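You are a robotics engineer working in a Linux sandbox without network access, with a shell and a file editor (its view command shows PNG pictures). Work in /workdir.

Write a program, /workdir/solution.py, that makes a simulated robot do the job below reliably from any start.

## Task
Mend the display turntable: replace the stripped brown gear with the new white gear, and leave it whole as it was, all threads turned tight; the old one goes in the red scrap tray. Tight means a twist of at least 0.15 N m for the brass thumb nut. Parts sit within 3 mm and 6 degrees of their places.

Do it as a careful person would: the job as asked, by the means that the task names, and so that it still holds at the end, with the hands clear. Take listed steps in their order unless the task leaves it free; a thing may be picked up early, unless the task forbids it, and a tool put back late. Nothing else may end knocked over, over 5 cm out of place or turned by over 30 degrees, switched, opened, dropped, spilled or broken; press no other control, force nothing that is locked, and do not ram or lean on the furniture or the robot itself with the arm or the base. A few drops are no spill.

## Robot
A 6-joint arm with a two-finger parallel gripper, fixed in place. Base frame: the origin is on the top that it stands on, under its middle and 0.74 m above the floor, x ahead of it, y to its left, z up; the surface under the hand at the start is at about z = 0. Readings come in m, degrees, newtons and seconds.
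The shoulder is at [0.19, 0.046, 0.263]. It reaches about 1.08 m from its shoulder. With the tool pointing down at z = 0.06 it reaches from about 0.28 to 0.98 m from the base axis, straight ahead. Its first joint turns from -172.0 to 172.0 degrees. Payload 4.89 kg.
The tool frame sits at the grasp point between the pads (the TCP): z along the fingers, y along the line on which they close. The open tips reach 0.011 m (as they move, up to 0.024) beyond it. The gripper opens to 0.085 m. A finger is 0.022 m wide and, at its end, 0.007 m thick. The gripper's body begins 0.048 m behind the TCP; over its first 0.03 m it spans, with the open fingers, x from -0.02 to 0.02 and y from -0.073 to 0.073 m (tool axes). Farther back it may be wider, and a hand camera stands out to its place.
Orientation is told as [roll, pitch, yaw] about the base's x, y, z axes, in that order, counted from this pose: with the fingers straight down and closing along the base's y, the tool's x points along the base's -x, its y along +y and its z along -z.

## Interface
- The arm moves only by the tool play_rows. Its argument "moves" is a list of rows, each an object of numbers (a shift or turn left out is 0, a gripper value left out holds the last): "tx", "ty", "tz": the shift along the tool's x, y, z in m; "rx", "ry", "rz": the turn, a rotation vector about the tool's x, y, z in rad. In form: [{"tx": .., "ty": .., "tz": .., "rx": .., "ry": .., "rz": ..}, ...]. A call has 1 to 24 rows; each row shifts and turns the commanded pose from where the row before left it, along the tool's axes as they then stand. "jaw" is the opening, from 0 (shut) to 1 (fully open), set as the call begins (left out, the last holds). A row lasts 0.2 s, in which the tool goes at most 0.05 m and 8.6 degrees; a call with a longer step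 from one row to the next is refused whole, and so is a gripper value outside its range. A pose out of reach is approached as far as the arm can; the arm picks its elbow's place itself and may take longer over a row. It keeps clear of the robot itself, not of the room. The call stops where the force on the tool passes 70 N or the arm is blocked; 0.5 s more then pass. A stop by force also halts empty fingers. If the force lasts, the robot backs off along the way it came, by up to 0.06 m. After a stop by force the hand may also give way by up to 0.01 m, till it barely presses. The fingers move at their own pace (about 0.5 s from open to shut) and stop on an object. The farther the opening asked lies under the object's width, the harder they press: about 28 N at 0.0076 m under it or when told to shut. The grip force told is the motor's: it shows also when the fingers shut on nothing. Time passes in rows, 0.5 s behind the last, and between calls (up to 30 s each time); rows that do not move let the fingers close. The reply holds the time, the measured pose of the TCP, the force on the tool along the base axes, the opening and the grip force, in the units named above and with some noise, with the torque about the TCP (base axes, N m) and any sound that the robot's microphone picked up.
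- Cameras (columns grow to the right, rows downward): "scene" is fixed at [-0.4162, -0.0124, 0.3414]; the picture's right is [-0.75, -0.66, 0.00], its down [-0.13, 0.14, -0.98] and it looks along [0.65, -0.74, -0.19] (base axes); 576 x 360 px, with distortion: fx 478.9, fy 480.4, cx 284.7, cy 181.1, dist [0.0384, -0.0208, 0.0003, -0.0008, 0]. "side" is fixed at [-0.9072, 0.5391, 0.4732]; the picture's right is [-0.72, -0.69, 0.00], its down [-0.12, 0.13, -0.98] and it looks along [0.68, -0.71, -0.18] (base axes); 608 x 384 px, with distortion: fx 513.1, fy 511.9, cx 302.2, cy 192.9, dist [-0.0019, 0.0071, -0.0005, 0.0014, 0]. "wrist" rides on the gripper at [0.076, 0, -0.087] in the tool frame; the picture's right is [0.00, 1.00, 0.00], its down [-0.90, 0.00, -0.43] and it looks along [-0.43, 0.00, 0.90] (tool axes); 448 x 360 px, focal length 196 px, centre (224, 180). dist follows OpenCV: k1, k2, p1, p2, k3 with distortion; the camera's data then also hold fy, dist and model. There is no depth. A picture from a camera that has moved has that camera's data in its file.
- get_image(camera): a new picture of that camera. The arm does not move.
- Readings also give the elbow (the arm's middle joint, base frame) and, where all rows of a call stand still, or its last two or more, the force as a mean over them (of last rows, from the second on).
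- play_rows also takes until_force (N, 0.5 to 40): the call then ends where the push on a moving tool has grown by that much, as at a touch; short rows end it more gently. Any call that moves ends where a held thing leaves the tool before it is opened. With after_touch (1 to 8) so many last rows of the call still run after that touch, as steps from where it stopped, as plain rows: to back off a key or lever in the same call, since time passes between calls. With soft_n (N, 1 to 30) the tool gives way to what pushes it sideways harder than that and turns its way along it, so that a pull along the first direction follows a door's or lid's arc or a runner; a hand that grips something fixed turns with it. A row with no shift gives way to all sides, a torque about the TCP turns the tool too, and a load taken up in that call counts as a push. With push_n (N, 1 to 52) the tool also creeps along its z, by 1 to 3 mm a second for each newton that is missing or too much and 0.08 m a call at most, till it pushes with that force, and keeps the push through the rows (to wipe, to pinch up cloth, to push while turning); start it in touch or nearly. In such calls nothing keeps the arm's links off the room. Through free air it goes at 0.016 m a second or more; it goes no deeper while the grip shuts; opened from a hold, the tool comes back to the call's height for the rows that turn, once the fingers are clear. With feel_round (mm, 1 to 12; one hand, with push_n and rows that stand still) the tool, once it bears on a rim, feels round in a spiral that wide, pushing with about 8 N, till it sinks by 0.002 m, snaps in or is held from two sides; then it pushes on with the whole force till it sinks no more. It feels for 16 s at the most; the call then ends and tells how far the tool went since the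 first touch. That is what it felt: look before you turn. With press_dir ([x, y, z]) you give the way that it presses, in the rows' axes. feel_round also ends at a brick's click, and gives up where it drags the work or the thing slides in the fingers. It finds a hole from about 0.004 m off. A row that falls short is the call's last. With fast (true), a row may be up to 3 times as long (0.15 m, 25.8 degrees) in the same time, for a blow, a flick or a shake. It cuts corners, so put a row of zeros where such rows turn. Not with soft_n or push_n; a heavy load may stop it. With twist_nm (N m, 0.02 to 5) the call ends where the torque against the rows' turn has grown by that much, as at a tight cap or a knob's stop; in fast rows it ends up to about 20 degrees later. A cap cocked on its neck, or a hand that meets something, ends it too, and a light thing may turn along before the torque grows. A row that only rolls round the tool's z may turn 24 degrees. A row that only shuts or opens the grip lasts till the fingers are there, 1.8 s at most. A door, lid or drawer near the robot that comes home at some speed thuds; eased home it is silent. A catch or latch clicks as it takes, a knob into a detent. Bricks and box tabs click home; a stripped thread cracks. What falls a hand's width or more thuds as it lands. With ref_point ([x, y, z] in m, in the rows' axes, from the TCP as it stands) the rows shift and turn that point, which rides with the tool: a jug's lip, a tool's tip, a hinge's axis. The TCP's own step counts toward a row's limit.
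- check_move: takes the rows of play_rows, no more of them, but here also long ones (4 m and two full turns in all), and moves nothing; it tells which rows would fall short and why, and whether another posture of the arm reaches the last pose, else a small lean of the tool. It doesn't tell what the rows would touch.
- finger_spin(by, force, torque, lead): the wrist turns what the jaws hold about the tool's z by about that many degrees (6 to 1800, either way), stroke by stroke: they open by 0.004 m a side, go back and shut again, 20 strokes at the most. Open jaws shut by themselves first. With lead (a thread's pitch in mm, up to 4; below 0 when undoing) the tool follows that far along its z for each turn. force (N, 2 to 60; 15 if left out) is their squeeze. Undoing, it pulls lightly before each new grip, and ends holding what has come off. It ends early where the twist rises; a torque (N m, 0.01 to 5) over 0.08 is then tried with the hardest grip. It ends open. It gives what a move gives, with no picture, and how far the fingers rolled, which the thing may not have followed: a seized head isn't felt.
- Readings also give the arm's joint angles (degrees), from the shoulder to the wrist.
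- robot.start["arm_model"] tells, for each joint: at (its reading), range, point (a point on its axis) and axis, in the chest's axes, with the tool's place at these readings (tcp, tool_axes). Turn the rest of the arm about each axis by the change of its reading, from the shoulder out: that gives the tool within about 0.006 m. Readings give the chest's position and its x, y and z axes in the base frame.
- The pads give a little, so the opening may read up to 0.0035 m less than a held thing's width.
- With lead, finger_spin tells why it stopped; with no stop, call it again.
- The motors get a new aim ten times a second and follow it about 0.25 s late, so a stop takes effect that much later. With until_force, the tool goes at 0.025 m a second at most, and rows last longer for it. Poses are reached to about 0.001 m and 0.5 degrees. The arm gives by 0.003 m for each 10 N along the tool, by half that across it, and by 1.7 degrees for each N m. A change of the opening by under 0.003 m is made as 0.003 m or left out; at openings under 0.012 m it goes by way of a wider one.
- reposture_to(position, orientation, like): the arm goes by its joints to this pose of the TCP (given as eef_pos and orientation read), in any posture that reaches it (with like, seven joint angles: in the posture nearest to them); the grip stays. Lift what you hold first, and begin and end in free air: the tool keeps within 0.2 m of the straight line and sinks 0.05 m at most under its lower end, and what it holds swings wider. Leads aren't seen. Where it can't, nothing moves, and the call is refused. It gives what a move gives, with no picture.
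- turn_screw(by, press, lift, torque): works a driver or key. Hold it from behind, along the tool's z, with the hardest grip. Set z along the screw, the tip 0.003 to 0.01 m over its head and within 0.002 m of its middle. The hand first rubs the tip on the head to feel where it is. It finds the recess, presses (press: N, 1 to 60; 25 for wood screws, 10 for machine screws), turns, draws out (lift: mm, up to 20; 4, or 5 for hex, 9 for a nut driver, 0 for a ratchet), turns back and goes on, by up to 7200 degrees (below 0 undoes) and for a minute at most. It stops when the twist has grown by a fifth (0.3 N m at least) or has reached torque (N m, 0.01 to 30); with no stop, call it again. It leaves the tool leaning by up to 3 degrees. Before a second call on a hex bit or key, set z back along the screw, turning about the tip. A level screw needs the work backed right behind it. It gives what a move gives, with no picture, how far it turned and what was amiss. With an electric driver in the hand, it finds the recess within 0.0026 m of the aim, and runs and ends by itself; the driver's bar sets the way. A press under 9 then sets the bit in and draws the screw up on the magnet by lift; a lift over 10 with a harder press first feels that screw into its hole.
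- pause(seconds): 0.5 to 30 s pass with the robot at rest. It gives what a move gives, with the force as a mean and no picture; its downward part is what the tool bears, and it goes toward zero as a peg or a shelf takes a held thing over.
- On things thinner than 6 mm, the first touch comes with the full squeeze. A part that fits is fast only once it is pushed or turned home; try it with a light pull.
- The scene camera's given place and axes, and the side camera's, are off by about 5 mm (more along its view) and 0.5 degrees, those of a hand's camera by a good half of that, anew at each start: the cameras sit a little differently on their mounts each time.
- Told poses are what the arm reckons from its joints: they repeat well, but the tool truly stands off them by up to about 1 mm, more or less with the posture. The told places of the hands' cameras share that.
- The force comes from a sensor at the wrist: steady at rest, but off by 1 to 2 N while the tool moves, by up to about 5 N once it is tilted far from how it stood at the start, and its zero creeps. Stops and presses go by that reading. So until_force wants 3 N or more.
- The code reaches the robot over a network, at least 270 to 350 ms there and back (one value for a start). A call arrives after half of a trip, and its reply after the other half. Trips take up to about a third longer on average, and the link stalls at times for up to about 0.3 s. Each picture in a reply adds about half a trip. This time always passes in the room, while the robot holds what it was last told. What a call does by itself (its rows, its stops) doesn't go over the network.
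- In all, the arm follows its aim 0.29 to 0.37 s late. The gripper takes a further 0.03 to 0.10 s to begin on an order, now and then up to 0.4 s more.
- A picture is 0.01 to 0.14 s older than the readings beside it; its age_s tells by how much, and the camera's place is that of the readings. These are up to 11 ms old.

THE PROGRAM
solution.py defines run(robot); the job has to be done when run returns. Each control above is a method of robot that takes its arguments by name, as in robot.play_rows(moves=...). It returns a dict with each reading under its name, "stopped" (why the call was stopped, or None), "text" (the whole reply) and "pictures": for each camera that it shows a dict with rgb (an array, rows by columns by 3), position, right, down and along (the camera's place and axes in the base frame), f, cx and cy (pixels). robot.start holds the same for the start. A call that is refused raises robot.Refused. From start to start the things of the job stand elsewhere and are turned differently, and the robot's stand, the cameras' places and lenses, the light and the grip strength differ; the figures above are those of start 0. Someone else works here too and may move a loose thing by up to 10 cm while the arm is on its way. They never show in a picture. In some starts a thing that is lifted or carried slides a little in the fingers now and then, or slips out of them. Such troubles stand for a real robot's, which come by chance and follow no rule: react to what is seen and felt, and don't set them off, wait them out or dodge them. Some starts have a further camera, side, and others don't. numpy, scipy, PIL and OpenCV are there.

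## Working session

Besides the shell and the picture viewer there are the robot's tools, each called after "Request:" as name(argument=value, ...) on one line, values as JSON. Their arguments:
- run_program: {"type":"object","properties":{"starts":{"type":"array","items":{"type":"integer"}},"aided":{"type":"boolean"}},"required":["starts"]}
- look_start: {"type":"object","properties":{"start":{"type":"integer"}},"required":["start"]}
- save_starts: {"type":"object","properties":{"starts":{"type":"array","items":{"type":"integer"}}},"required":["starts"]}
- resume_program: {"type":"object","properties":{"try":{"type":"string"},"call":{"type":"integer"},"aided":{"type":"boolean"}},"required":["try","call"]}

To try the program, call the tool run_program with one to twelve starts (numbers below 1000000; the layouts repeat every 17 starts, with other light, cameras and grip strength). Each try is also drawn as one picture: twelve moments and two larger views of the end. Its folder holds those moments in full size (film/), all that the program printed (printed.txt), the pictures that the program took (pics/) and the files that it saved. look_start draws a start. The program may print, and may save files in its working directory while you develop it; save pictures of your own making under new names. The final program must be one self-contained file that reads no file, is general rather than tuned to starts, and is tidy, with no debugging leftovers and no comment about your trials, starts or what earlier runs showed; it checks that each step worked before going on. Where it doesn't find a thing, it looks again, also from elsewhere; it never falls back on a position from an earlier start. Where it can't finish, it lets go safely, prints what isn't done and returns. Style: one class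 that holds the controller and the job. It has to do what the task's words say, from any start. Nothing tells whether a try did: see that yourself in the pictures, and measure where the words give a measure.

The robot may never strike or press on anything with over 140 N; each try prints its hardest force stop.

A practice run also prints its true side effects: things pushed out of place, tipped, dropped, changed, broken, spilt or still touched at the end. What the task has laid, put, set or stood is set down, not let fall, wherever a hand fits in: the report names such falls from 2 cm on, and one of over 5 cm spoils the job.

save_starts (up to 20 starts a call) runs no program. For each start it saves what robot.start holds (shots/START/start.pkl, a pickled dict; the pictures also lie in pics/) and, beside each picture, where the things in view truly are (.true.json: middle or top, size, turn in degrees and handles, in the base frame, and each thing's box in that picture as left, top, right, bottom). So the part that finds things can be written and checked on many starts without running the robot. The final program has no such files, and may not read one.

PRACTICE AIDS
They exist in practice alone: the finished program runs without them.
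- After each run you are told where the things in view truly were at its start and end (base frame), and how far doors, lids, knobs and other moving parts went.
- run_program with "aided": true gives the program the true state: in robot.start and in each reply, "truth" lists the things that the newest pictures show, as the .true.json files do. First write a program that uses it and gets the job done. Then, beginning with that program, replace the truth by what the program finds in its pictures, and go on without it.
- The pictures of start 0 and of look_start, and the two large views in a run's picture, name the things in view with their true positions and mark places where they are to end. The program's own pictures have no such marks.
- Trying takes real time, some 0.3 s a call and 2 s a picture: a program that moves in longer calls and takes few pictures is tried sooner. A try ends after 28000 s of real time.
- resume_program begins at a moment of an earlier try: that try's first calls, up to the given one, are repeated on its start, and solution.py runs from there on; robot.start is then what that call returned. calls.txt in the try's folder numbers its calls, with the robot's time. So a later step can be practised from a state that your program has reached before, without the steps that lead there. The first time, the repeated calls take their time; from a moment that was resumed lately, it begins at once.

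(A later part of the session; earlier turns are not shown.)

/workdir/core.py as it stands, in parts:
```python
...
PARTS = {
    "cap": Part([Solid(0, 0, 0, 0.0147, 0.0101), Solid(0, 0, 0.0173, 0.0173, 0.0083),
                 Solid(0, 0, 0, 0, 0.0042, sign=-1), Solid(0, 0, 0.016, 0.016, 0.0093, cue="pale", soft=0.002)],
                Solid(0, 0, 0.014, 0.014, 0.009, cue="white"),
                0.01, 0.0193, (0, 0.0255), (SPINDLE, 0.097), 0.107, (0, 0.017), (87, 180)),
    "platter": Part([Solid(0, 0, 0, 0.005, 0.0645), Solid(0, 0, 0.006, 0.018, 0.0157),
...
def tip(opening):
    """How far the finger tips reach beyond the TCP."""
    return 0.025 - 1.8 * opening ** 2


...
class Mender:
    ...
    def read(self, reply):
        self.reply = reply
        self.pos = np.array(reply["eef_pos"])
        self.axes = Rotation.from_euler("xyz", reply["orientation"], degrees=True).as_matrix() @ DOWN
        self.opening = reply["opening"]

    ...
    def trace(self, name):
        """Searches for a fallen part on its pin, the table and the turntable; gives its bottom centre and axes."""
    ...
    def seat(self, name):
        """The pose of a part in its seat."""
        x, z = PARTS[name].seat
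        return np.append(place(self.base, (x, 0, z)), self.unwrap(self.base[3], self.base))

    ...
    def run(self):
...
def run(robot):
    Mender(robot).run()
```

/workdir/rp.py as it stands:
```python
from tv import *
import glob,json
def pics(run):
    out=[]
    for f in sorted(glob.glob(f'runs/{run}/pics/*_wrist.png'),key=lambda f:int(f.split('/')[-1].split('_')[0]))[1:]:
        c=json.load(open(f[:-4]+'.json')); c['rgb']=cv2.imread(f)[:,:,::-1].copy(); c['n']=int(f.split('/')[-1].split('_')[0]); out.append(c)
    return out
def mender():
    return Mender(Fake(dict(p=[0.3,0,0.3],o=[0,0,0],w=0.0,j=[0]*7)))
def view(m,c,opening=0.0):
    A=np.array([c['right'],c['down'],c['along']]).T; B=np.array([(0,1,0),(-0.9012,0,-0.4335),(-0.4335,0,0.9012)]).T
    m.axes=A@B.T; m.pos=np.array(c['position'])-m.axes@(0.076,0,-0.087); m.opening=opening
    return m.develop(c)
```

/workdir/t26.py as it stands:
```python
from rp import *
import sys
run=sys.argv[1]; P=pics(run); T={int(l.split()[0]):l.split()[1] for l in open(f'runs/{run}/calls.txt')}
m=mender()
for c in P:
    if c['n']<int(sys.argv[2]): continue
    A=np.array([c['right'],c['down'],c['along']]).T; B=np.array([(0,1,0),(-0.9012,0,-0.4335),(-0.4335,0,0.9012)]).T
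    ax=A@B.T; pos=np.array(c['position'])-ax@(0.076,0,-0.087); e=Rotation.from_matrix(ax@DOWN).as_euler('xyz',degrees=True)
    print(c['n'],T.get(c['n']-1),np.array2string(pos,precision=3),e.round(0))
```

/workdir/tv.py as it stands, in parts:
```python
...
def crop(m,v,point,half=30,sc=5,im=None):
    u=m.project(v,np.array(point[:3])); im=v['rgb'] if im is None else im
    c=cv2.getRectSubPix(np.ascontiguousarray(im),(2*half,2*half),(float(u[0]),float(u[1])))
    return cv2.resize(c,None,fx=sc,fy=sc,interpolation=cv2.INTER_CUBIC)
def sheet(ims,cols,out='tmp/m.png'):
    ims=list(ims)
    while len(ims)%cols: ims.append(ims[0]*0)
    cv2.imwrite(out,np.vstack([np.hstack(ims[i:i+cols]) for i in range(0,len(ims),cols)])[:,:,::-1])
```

View /workdir/runs/038_start80/film.png

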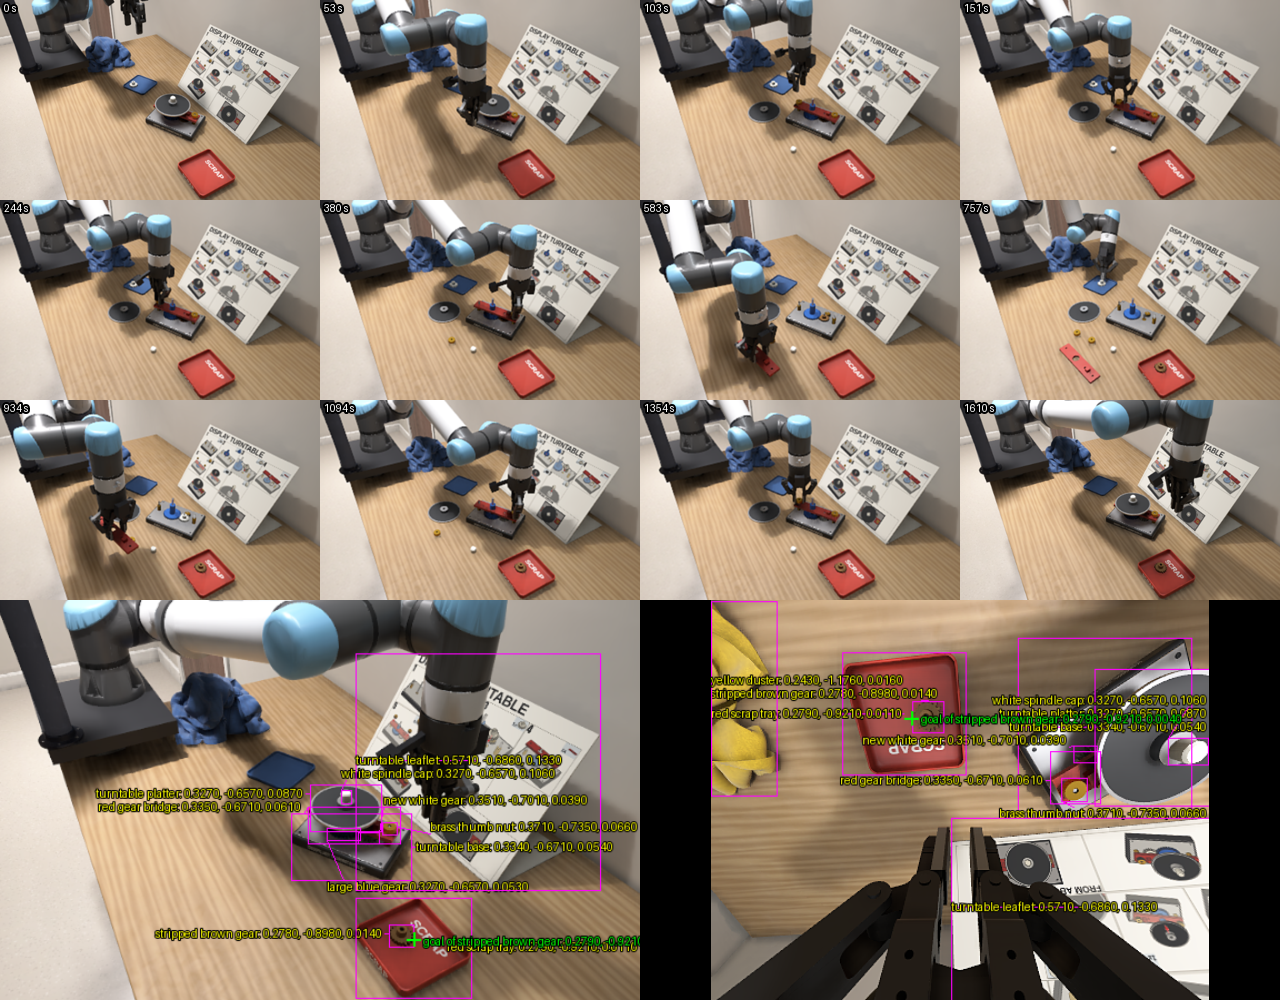

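```bash
cd /workdir && for s in 80 83 85; do echo == $s; python3 t26.py 038_start$s 270 | head -42 | awk '{printf "%s%s", $0, (NR%2?"   |   ":"\n")}'; done
```

```text
== 80
294 631.1 [ 0.111 -0.623  0.155] [  0.   0. -62.]   |   304 650.5 [ 0.06  -0.714  0.155] [  0.   0. -78.]
306 657.8 [ 0.338 -0.681  0.155] [ -0.   0. -61.]   |   321 691.4 [ 0.351 -0.703  0.156] [  0.   0. -61.]
329 711.8 [ 0.342 -0.861  0.203] [ -0.  -0. -10.]   |   342 740.9 [ 0.314 -0.431  0.156] [  0.   0. -76.]
345 746.0 [ 0.314 -0.431  0.1  ] [  0.   0. -76.]   |   355 769.9 [ 0.3   -0.373  0.2  ] [  0.   0. -75.]
360 778.5 [ 0.351 -0.385  0.134] [ 0.  0. 20.]   |   362 782.5 [ 0.363 -0.445  0.134] [  0.   0. -70.]
364 786.5 [ 0.334 -0.392  0.134] [   0.    0. -160.]   |   380 830.8 [ 0.342 -0.386  0.199] [ -0.  -0. -70.]
386 839.9 [ 0.356 -0.364  0.135] [ 0. -0. 21.]   |   388 845.1 [ 0.368 -0.423  0.134] [  0.   0. -69.]
390 846.8 [ 0.338 -0.371  0.134] [   0.    0. -159.]   |   405 877.5 [ 0.356 -0.359  0.2  ] [  0.   0. -68.]
410 886.4 [ 0.346 -0.381  0.135] [ 0.  0. 19.]   |   412 890.8 [ 0.356 -0.44   0.135] [ -0.   0. -71.]
414 901.6 [ 0.328 -0.387  0.135] [   0.    0. -161.]   |   427 920.8 [-0.009 -0.818  0.154] [   0.    0. -123.]
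436 941.6 [-0.009 -0.819  0.2  ] [   0.    0. -104.]   |   442 970.6 [-0.008 -0.836  0.135] [  0.   0. -14.]
444 973.5 [-0.024 -0.859  0.134] [   0.    0. -104.]   |   446 977.4 [-0.026 -0.831  0.134] [  0.   0. 166.]
452 988.8 [ 0.012 -0.884  0.155] [  0.   0. -61.]   |   455 992.9 [ 0.012 -0.885  0.1  ] [  0.   0. -61.]
463 1009.0 [ 0.351 -0.702  0.154] [  0.   0. -61.]   |   478 1049.8 [ 0.072 -0.773  0.155] [  0.   0. -78.]
480 1055.8 [ 0.073 -0.773  0.155] [  0.   0. -78.]   |   488 1081.5 [ 0.34  -0.681  0.154] [ -0.   0. -61.]
504 1132.0 [ 0.141 -0.674  0.155] [  0.   0. -62.]   |   508 1144.2 [ 0.142 -0.674  0.099] [  0.   0. -61.]
512 1156.8 [ 0.172 -0.735  0.1  ] [  0.   0. -61.]   |   519 1180.2 [ 0.372 -0.735  0.154] [  0.   0. -60.]
619 1500.1 [ 0.171 -0.736  0.154] [  0.   0. -60.]   |   622 1505.6 [ 0.142 -0.676  0.1  ] [  0.   0. -60.]
629 1519.2 [ 0.299 -0.607  0.154] [  0.   0. -60.]   |   687 None [ 0.216 -0.571  0.155] [ -0.   0. -60.]
690 None [ 0.217 -0.571  0.099] [ -0.   0. -60.]   |   697 None [ 0.328 -0.655  0.154] [ -0.   0. -60.]
713 None [ 0.215 -0.811  0.155] [ -0.   0. -61.]   |   716 None [ 0.216 -0.81   0.099] [ -0.   0. -60.]
== 83
294 609.5 [ 0.049 -0.758  0.155] [ -0.   0. -31.]   |   304 629.0 [-0.018 -0.798  0.155] [  0.   0. -43.]
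307 638.8 [ 0.219 -0.513  0.154] [ -0.  -0. -32.]   |   322 668.3 [ 0.24  -0.526  0.154] [  0.   0. -31.]
331 690.4 [ 0.331 -0.711  0.219] [-0.  0.  7.]   |   342 712.1 [ 0.352 -0.16   0.153] [-0.  0. 74.]
345 720.2 [ 0.351 -0.159  0.099] [-0.  0. 74.]   |   355 735.3 [ 0.335 -0.214  0.2  ] [ -0.   0. -61.]
361 752.4 [ 0.325 -0.18   0.134] [-0.  0. 28.]   |   363 755.2 [ 0.345 -0.237  0.135] [  0.   0. -62.]
365 758.3 [ 0.308 -0.189  0.134] [  -0.    0. -152.]   |   379 786.6 [ 0.317 -0.183  0.2  ] [  0.   0. -62.]
384 798.0 [ 0.31  -0.19   0.135] [ 0.  0. 25.]   |   386 799.9 [ 0.326 -0.248  0.135] [  0.   0. -65.]
388 804.8 [ 0.293 -0.198  0.134] [   0.    0. -155.]   |   407 845.0 [ 0.11  -0.788  0.156] [ -0.   0. -88.]
417 864.9 [ 0.11  -0.787  0.201] [  0.   0. -96.]   |   422 877.3 [ 0.12  -0.799  0.07 ] [-0.  0. -6.]
424 879.8 [ 0.105 -0.851  0.069] [ -0.   0. -96.]   |   426 884.0 [ 0.101 -0.797  0.069] [  0.   0. 174.]
432 894.6 [ 0.163 -0.831  0.154] [  0.   0. -31.]   |   435 901.5 [ 0.163 -0.831  0.1  ] [  0.   0. -31.]
443 920.7 [ 0.24  -0.525  0.154] [ -0.   0. -31.]   |   459 967.0 [ 0.027 -0.839  0.154] [ -0.   0. -43.]
461 973.3 [ 0.028 -0.838  0.154] [ -0.   0. -43.]   |   468 995.9 [ 0.219 -0.512  0.156] [  0.  -0. -31.]
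482 1039.0 [ 0.103 -0.789  0.155] [  0.   0. -31.]   |   485 1047.6 [ 0.103 -0.789  0.1  ] [  0.   0. -31.]
492 1069.1 [ 0.273 -0.544  0.154] [  0.   0. -30.]   |   592 1375.9 [ 0.295 -0.369  0.155] [  0.  -0. -30.]
595 1381.6 [ 0.297 -0.37   0.1  ] [  0.   0. -31.]   |   602 1394.3 [ 0.147 -0.47   0.154] [ -0.   0. -31.]
658 None [ 0.133 -0.668  0.155] [ -0.   0. -30.]   |   661 None [ 0.134 -0.668  0.1  ] [ -0.   0. -30.]
668 None [ 0.197 -0.498  0.155] [  0.   0. -30.]   |   685 None [ 0.356 -0.399  0.155] [ -0.   0. -31.]
688 None [ 0.358 -0.4    0.1  ] [ -0.   0. -31.]   |   695 None [ 0.197 -0.497  0.154] [  0.   0. -31.]
710 None [ 0.331 -0.71   0.22 ] [-0.  0.  6.]   |   == 85
295 586.0 [ 0.351 -0.625  0.154] [  -0.    0. -121.]   |   322 639.6 [ 0.178 -0.843  0.155] [  -0.    0. -138.]
324 644.4 [ 0.159 -0.615  0.155] [  -0.    0. -122.]   |   340 691.3 [ 0.146 -0.637  0.155] [  -0.    0. -121.]
349 712.1 [ 0.325 -0.866  0.205] [ -0.   0. -19.]   |   365 733.6 [ 0.235 -0.389  0.155] [ -0.  -0. 149.]
368 739.3 [ 0.235 -0.388  0.1  ] [ -0.  -0. 149.]   |   376 757.0 [ 0.146 -0.637  0.154] [  -0.    0. -121.]
392 790.2 [ 0.148 -0.638  0.155] [   0.    0. -121.]   |   405 821.6 [ 0.368 -0.744  0.155] [   0.    0. -122.]
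415 836.8 [ 0.335 -0.795  0.154] [   0.    0. -122.]   |   418 844.1 [ 0.337 -0.796  0.099] [  -0.    0. -122.]
428 859.7 [ 0.367 -0.745  0.2  ] [  0.   0. -77.]   |   434 872.0 [ 0.424 -0.676  0.135] [-0.  0. 18.]
436 877.3 [ 0.433 -0.735  0.136] [  0.   0. -72.]   |   438 880.5 [ 0.406 -0.682  0.136] [   0.    0. -163.]
453 907.4 [ 0.021 -0.504  0.154] [  -0.    0. -138.]   |   462 923.6 [ 0.021 -0.503  0.2  ] [   0.    0. -110.]
467 931.6 [ 0.052 -0.509  0.134] [  0.   0. -20.]   |   469 936.5 [ 0.037 -0.563  0.134] [   0.    0. -110.]
472 940.9 [ 0.055 -0.502  0.134] [  0.   0. 160.]   |   477 950.5 [ 0.016 -0.534  0.155] [  -0.    0. -155.]
480 957.0 [ 0.016 -0.534  0.154] [  -0.    0. -155.]   |   487 None [ 0.019 -0.507  0.201] [   0.    1. -110.]
492 None [ 0.052 -0.509  0.135] [  0.   0. -20.]   |   494 None [ 0.037 -0.563  0.135] [   0.    0. -110.]
496 None [ 0.055 -0.502  0.135] [  0.   0. 160.]   |   502 None [ 0.016 -0.534  0.155] [  -0.    0. -156.]
505 None [ 0.016 -0.534  0.155] [  -0.    0. -156.]   |   512 None [ 0.018 -0.507  0.2  ] [   0.   -0. -110.]
517 None [ 0.052 -0.509  0.134] [ -0.   0. -20.]   |   519 None [ 0.036 -0.563  0.134] [  -0.    0. -110.]
521 None [ 0.055 -0.502  0.134] [  0.   0. 160.]   |   527 None [ 0.016 -0.534  0.154] [   0.    0. -156.]
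530 None [ 0.016 -0.534  0.154] [   0.    0. -155.]   |   
```

```bash
cd /workdir && cat > t32.py <<'EOF'
from rp import *
import sys
ims=[]
for a in sys.argv[2:]:
    r,idx=a.split(':'); P={c['n']:c for c in pics(r.replace('s','_start'))}
    for i in idx.split(','):
        im=P[int(i)]['rgb'][:300,44:404].copy(); cv2.putText(im,r+'#'+i,(5,290),0,.7,(255,255,0),2); ims.append(im)
sheet(ims,int(sys.argv[1]))
EOF
python3 t32.py 4 038s80:345,355,362,380 038s83:345,355,363,379 038s85:368,376,392,405 038s85:418,428,436,469
```

```text
(no output)
```

View /workdir/tmp/m.png

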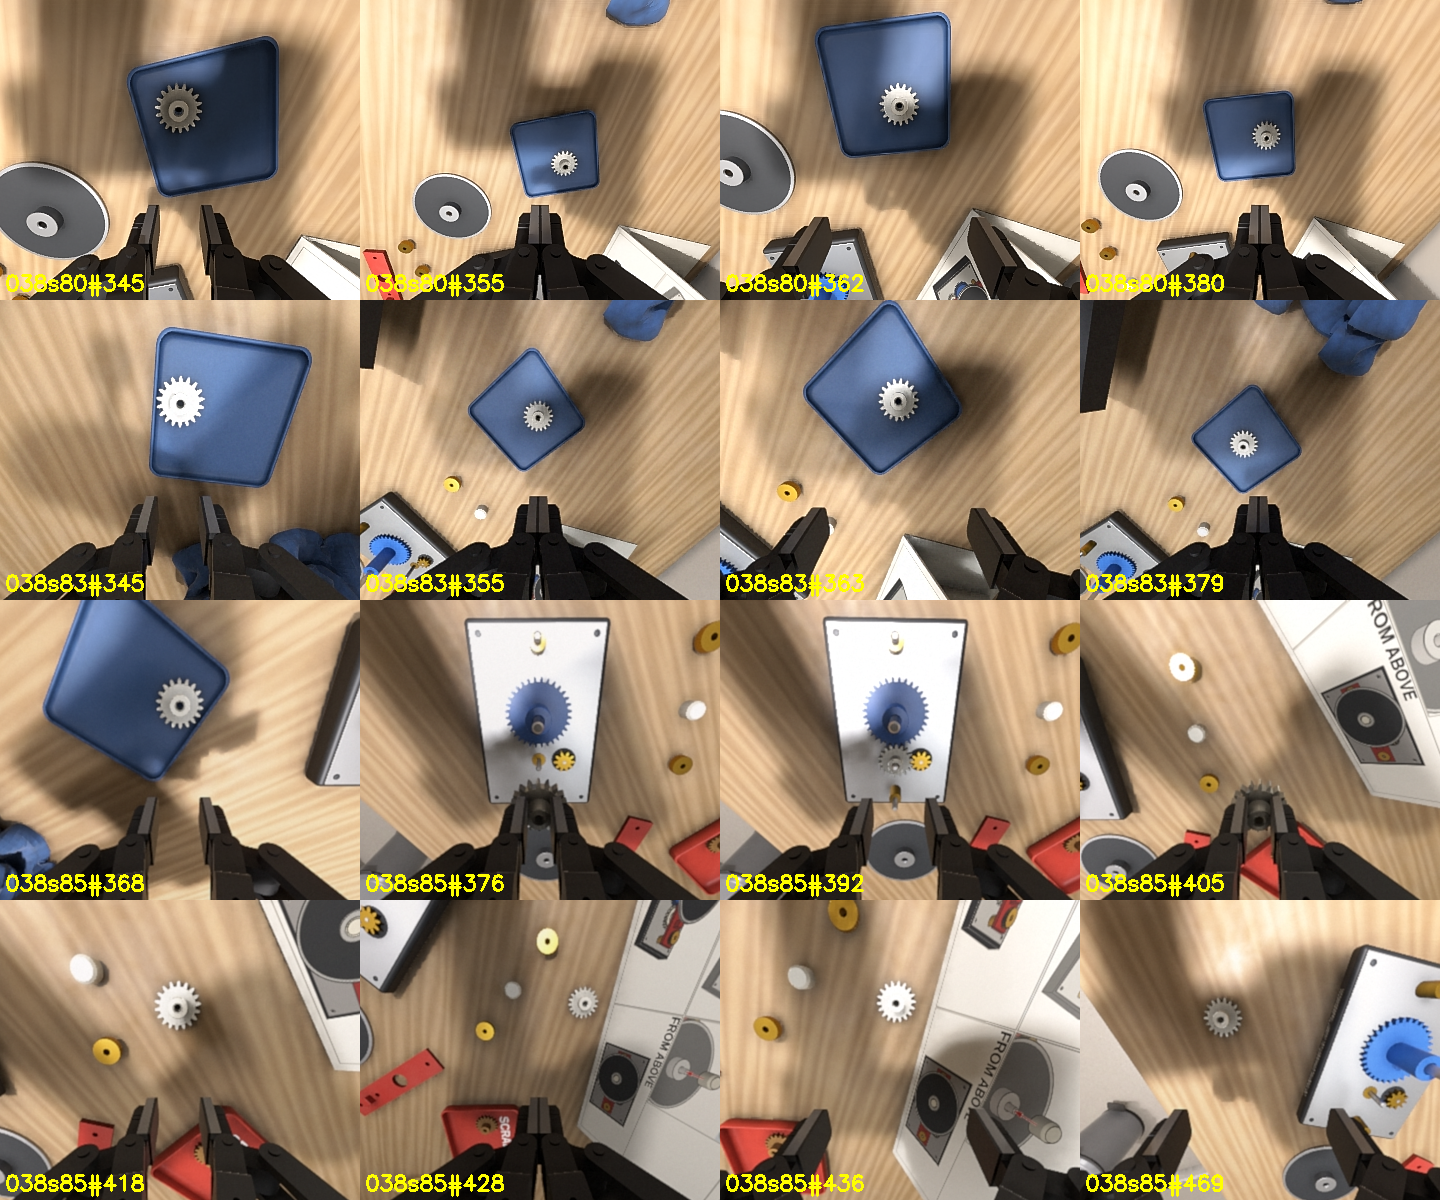

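```bash
cd /workdir && awk '$2>715 && $2<800' runs/038_start85/calls.txt | tr '\n' ';' | sed 's/ s play_rows//g'; echo; awk '$2>725 && $2<770' runs/038_start84/calls.txt | tr '\n' ';' | sed 's/ s play_rows//g'; echo; ls runs/038_start88/pics | grep wrist | tail -9 | tr '\n' ' '; grep -h -A22 "> offer white gear" runs/026_start5[3-6]/trace.txt | grep -v "fit\|look" | cut -c1-170 | head -70; cat > t33.py <<'EOF'
from rp import *
ims=[]
def add(run,n,pt,h=40,sc=4):
    P={c['n']:c for c in pics(run)}; m=mender(); v=view(m,P[n]); im=crop(m,v,pt,h,sc); cv2.putText(im,run[4:]+'#%d'%n,(5,20),0,.6,(255,255,0),2); ims.append(im)
add('038_start85',392,(0.146,-0.637,0.04),30,6)
add('038_start80',697,(0.299,-0.607,0.066),45,4)
P=[c['n'] for c in pics('038_start88')]
add('038_start88',P[-5],(0.183,-0.537,0.066),45,4)
sheet(ims,3)
EOF
python3 t33.py
```

```text
354 716.2;355 716.5 s get_image;356 717.9;357 722.5;358 726.1;359 727.5;360 728.6;361 729.8;362 732.0;363 733.3;364 733.6 s get_image;365 735.6;366 739.0;367 739.3 s get_image;368 740.9;369 743.8;370 746.0;371 747.4;372 748.7;373 754.5;374 755.7;375 757.0;376 759.2;377 759.5 s get_image;378 761.5;379 764.9;380 766.9;381 768.0;382 768.3 s get_image;383 771.8;384 772.1 s get_image;385 775.7;386 776.0 s get_image;387 781.5 s check_move;388 782.7;389 785.7;390 788.6;391 790.2;392 795.6;393 797.7;394 799.8;
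343 726.2;344 726.5 s get_image;345 728.1;346 731.3;347 733.2;348 734.6;349 736.5;350 738.5;351 738.8 s get_image;352 740.2;353 743.0;354 746.3;355 748.6;356 751.0;357 754.6;358 757.0;359 760.4;360 762.8;361 766.6;362 769.0;
602_wrist.png 618_wrist.json 618_wrist.png 621_wrist.json 621_wrist.png 628_wrist.json 628_wrist.png 644_wrist.json 644_wrist.png   615.1   > offer white gear 0.012
  615.1    > hover white gear
  617.9     . 9 {} 0.3135 -0.7157 0.1557 | 0.1 0.0 -48.3 F 0.8 0.6 0.1 Mz 0.01 op 0.0156  
  619.6    . 1 {} 0.3134 -0.7152 0.1556 | 0.1 0.0 -48.3 F 1.2 0.8 0.4 Mz 0.02 op 0.0156  
  622.5    . 10 {'until_force': 6} 0.3135 -0.7148 0.105 | 0.0 0.0 -48.8 F 0.8 -0.4 1.2 Mz 0.03 op 0.0156  
  625.6    . 23 {'until_force': 4.0} 0.3139 -0.7144 0.0876 | 0.1 0.0 -48.8 F 1.6 0.3 0.6 Mz 0.02 op 0.0156 stopped in row 11: the force on the tool changed by as much  ["
  629.4    . 2 {'push_n': 8, 'feel_round': 3} 0.3139 -0.7141 0.0703 | 0.1 -0.2 -48.8 F 0.4 0.0 1.0 Mz 0.03 op 0.0156 stopped in row 2: it sank and bears again, or is held
  630.5    . 1 {} 0.3139 -0.714 0.0712 | 0.1 -0.2 -48.8 F 0.0 -0.2 0.2 Mz 0.02 op 0.0156  
  632.1    . 6 {'until_force': 4.0} 0.3141 -0.7141 0.0704 | 0.1 -0.2 -48.8 F -0.1 0.4 0.7 Mz 0.03 op 0.0156 stopped in row 4: the force on the tool changed by as much a [
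  632.1    = 0.0625
  633.3   . 1 {} 0.3139 -0.7142 0.0719 | 0.1 -0.2 -45.7 F 1.0 -0.4 -0.1 Mz 0.02 op 0.0156  
  634.8   . 6 {'until_force': 4.0} 0.3138 -0.7142 0.0689 | 0.1 -0.2 -45.6 F 1.3 -0.1 1.4 Mz 0.07 op 0.0156 stopped in row 4: the force on the tool changed by as much a ["
  636.0   . 1 {} 0.3139 -0.714 0.0708 | 0.1 -0.2 -42.4 F 0.8 -0.1 -0.5 Mz 0.01 op 0.0156  
  638.1   . 5 {'until_force': 4.0} 0.3137 -0.7143 0.0627 | 0.1 -0.2 -42.4 F 0.9 0.0 1.3 Mz 0.04 op 0.0156 stopped in row 5: the force on the tool changed by as much a ["s
  639.7   . 1 {'jaw': 0.325} 0.3137 -0.7143 0.0626 | 0.1 -0.2 -42.4 F 1.2 0.1 1.0 Mz 0.02 op 0.0276  
  639.7   > press_home white gear False
  640.9    . 1 {} 0.314 -0.7139 0.0731 | 0.1 -0.2 -42.4 F 1.8 -0.4 -0.5 Mz 0.01 op 0.0276  
  642.0    . 1 {'jaw': 0.259} 0.314 -0.714 0.0731 | 0.1 -0.2 -42.4 F 1.9 -0.4 -0.7 Mz 0.0 op 0.0224  
  643.2    . 1 {} 0.314 -0.714 0.0731 | 0.1 -0.2 -42.4 F 1.9 -0.2 -1.1 Mz 0.0 op 0.0224  
  645.9    . 10 {'until_force': 5} 0.3133 -0.7145 0.0617 | 0.1 -0.1 -42.4 F 0.5 0.0 1.7 Mz 0.04 op 0.0224 stopped in row 9: the force on the tool changed by as much a ["s
  647.4    . 3 {} 0.3139 -0.7149 0.155 | 0.0 -0.2 -42.4 F 1.0 0.2 0.4 Mz 0.01 op 0.0224  
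--
  640.5   > offer white gear 0.012
  640.5    > hover white gear
  643.4     . 10 {} 0.2241 -0.5188 0.1549 | 0.1 0.1 -28.8 F 0.4 -0.3 -1.1 Mz -0.03 op 0.0155  
  646.4     . 10 {} 0.1565 -0.6461 0.1558 | -0.1 0.1 -103.8 F 0.2 -0.5 -0.8 Mz -0.05 op 0.0155  
  648.1    . 1 {} 0.1566 -0.646 0.1546 | -0.1 0.0 -103.7 F 0.5 -0.3 -0.6 Mz -0.03 op 0.0155  
  651.0    . 10 {'until_force': 6} 0.1568 -0.6461 0.1061 | -0.1 0.1 -103.7 F 0.2 0.3 -1.2 Mz -0.02 op 0.0152  
  656.7    . 23 {'until_force': 4.0} 0.1566 -0.646 0.0629 | -0.1 0.0 -103.7 F 0.1 -0.4 0.1 Mz 0.0 op 0.0152 stopped in row 23: the force on the tool changed by as much  [
  656.7    = 0.0625
  658.1   . 1 {'jaw': 0.32} 0.1566 -0.646 0.0628 | -0.1 0.0 -103.7 F 0.1 -0.1 -1.1 Mz -0.01 op 0.0271  
  658.1   > press_home white gear False
  659.2    . 1 {} 0.1568 -0.6458 0.0733 | -0.1 0.0 -103.7 F 0.0 -0.2 -0.7 Mz -0.03 op 0.0271  
  660.6    . 1 {'jaw': 0.259} 0.1568 -0.6458 0.0731 | -0.1 0.0 -104.2 F -0.2 -0.2 -1.0 Mz -0.04 op 0.0221  
  661.8    . 1 {} 0.1568 -0.6458 0.0731 | -0.1 0.0 -104.2 F 0.0 -0.1 -1.0 Mz -0.04 op 0.0221  
  664.6    . 10 {'until_force': 5} 0.1568 -0.6459 0.0606 | -0.1 0.1 -104.2 F 0.4 -0.4 -0.5 Mz -0.02 op 0.0221 stopped in row 10: the force on the tool changed by as much 
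  666.1    . 3 {} 0.1569 -0.6458 0.1551 | -0.1 0.0 -104.2 F 0.0 0.0 -1.4 Mz -0.04 op 0.0221  
  666.1  > put_on bridge
  666.1   > take_off bridge
  666.1   > pick_up bridge
  667.5    . 1 {'jaw': 0.591} 0.1569 -0.6458 0.1551 | -0.1 0.0 -103.7 F 0.5 0.0 -1.5 Mz -0.05 op 0.0502  
  667.5    > find bridge 0.155
  669.6     . 6 {} 0.3431 -0.5401 0.1551 | -0.1 -0.1 -137.3 F 0.5 -0.3 -0.7 Mz -0.03 op 0.0502  
--
  620.0   > offer white gear 0.012
  620.0    > hover white gear
  623.1     . 10 {} 0.6912 0.2064 0.1558 | 0.0 0.1 -1.6 F 0.7 0.6 -0.7 Mz 0.0 op 0.0157  
  624.8    . 1 {} 0.6908 0.2067 0.1557 | 0.0 0.1 -1.6 F 0.9 0.7 -0.5 Mz 0.01 op 0.0157  
  627.8    . 10 {'until_force': 6} 0.6913 0.2067 0.1058 | 0.0 0.1 -1.6 F 1.1 0.9 -0.6 Mz 0.0 op 0.0157  
  632.9    . 23 {'until_force': 4.0} 0.6911 0.2068 0.0683 | 0.0 0.0 -1.7 F 0.9 1.0 -0.2 Mz -0.05 op 0.0157 stopped in row 22: the force on the tool changed by as much  ["
  632.9    = 0.0625
  634.1   . 1 {} 0.6907 0.2068 0.0696 | 0.0 0.0 1.5 F 1.0 1.2 -1.0 Mz 0.0 op 0.0157  
  635.5   . 5 {'until_force': 4.0} 0.6909 0.207 0.0686 | 0.0 0.0 1.4 F 1.5 0.6 -0.8 Mz -0.09 op 0.0157 stopped in row 3: the force on the tool changed by as much a ["stop
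  636.7   . 1 {} 0.691 0.2069 0.0709 | 0.0 0.0 4.5 F 0.6 1.3 -0.7 Mz -0.01 op 0.0157  
  638.1   . 5 {'until_force': 4.0} 0.6911 0.2068 0.0695 | 0.0 0.0 4.5 F 1.2 1.2 -0.8 Mz -0.01 op 0.0157 stopped in row 3: the force on the tool changed by as much a ["sto
  639.3   . 1 {} 0.6908 0.2069 0.0715 | 0.0 0.0 7.2 F 0.8 1.3 -0.8 Mz -0.01 op 0.0157  
  640.7   . 6 {'until_force': 4.0} 0.6912 0.2069 0.0705 | 0.0 0.0 7.1 F 1.2 1.2 -0.2 Mz -0.03 op 0.0157 stopped in row 3: the force on the tool changed by as much a ["sto
  641.8   . 1 {} 0.691 0.2067 0.0721 | 0.0 0.0 10.2 F 0.6 0.9 -0.8 Mz 0.0 op 0.0157  
  643.4   . 6 {'until_force': 4.0} 0.6908 0.2066 0.0709 | 0.0 0.0 10.2 F 0.9 0.7 -0.3 Mz 0.0 op 0.0157 stopped in row 4: the force on the tool changed by as much a ["stop
  644.9   . 2 {} 0.691 0.207 0.0728 | 0.0 0.0 -4.5 F 0.5 0.8 -1.0 Mz -0.01 op 0.0157  
  647.2   . 6 {'until_force': 4.0} 0.6909 0.2069 0.0633 | 0.0 0.0 -4.4 F 0.9 0.9 0.0 Mz 0.01 op 0.0157 stopped in row 6: the force on the tool changed by as much a ["stop
  648.5   . 1 {'jaw': 0.326} 0.6909 0.2069 0.0633 | 0.0 0.0 -4.4 F 1.2 0.7 -0.1 Mz 0.0 op 0.0275  
  648.5   > press_home white gear False
  649.8    . 1 {} 0.6905 0.2068 0.0726 | 0.0 0.0 -4.4 F 0.5 0.4 -0.7 Mz -0.01 op 0.0275  
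  650.9    . 1 {'jaw': 0.259} 0.6905 0.2067 0.0727 | 0.0 0.0 -4.4 F 0.4 0.4 -1.0 Mz -0.02 op 0.0224  
--
  693.5   > offer white gear 0.012
  693.5    > hover white gear
  696.1     . 8 {} 0.2853 -0.3416 0.155 | -0.1 0.2 -86.1 F 0.1 0.9 0.7 Mz 0.01 op 0.0156  
  698.6     . 8 {} 0.2538 -0.4901 0.1548 | -0.2 -0.1 -145.9 F -0.3 0.8 0.6 Mz 0.01 op 0.0156  
```

View /workdir/tmp/m.png

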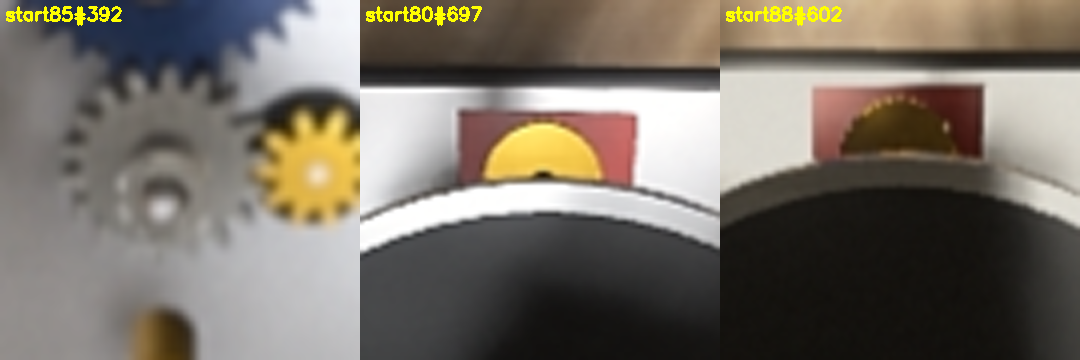

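```bash
cd /workdir && awk '$1>=322 && $1<=345' runs/038_start85/calls.txt | tr '\n' ';' | sed 's/ s play_rows//g'; echo; cat > t34.py <<'EOF'
import glob,re,collections,numpy as np
from core import *
res=collections.defaultdict(list); turns=[]
for f in sorted(glob.glob('runs/02[0146]_start*/trace.txt')):
    L=open(f).read().split('\n')
    for i,l in enumerate(L):
        m=re.search(r'> press_home (.*?) (True|False)',l) or re.search(r'> press_home ([a-z ]+)$',l)
        if m:
            name=m[1].strip()
            for k in L[i+1:i+7]:
                if "'until_force': 5" in k:
                    t=k.split('}')[1].split(); z=float(t[2]); op=float(t[t.index('op')+1]); p=PARTS[name]
                    res[name].append(1000*(z-(p.seat[1]+p.face[1]+tip(op)))); break
            if name=='white gear':
                j=max(n for n in range(i) if '> offer white gear' in L[n])
                zs=[(float(k.split('}')[1].split()[2]),float(k.split('|')[1].split()[2])) for k in L[j:i] if "'until_force': 4" in k]
                turns.append(' '.join('%.1f'%(1000*(z-0.0625)) for z,y in zs))
for k,v in res.items(): print(k,len(v),np.percentile(v,[0,10,50,90,100]).round(1))
print(' | '.join(turns))
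EOF
python3 t34.py
```

```text
322 642.4;323 644.4;324 645.7;325 647.3;326 650.6;327 650.9 s get_image;328 652.3;329 655.3;330 658.5;331 680.0;332 681.2;333 682.6;334 684.0;335 685.1;336 686.5;337 687.7;338 689.9;339 691.3;340 696.0;341 697.2;342 697.5 s get_image;343 699.5;344 703.5;345 705.7;
white gear 30 [-0.5 -0.5 -0.1  0.2  0.6]
bridge 30 [-1.6 -1.5 -1.2 -0.9 -0.4]
far nut 30 [-1.8 -1.5 -1.1 -0.8 -0.2]
near nut 29 [-1.5 -1.5 -1.1 -0.8 -0.3]
platter 29 [-1.1 -1.1 -0.8 -0.5  0. ]
cap 28 [-1.4 -1.3 -0.8  0.3  0.6]
26.9 -0.4 | 25.9 0.4 | 24.2 -0.7 | 24.3 -0.6 | 26.2 6.9 8.5 8.1 5.4 0.6 | 8.2 6.4 0.2 | 26.0 0.4 | 5.3 -0.7 | 19.0 0.3 | 25.4 0.4 | 24.4 6.6 7.6 7.2 -0.1 | 8.4 6.7 0.6 | 25.0 0.0 | 26.4 -0.1 | 25.0 16.0 5.3 6.4 6.9 6.8 -0.7 | -0.4 | 27.3 0.4 | 26.5 5.8 6.3 7.5 8.2 6.9 8.4 7.6 5.7 0.7 | 25.2 0.3 | 25.1 7.9 6.4 0.2 | 0.4 | 5.8 6.1 7.0 8.0 8.4 0.8 | 25.4 0.2 | 24.1 7.2 7.2 6.9 6.7 7.4 7.8 8.8 6.6 8.5 | 25.0 0.2 | 24.4 -0.6 | 26.6 5.9 6.9 7.2 5.0 -0.9 | 25.3 6.2 0.3 | 25.9 6.4 7.8 7.5 4.6 0.0 | 26.1 -0.2
```

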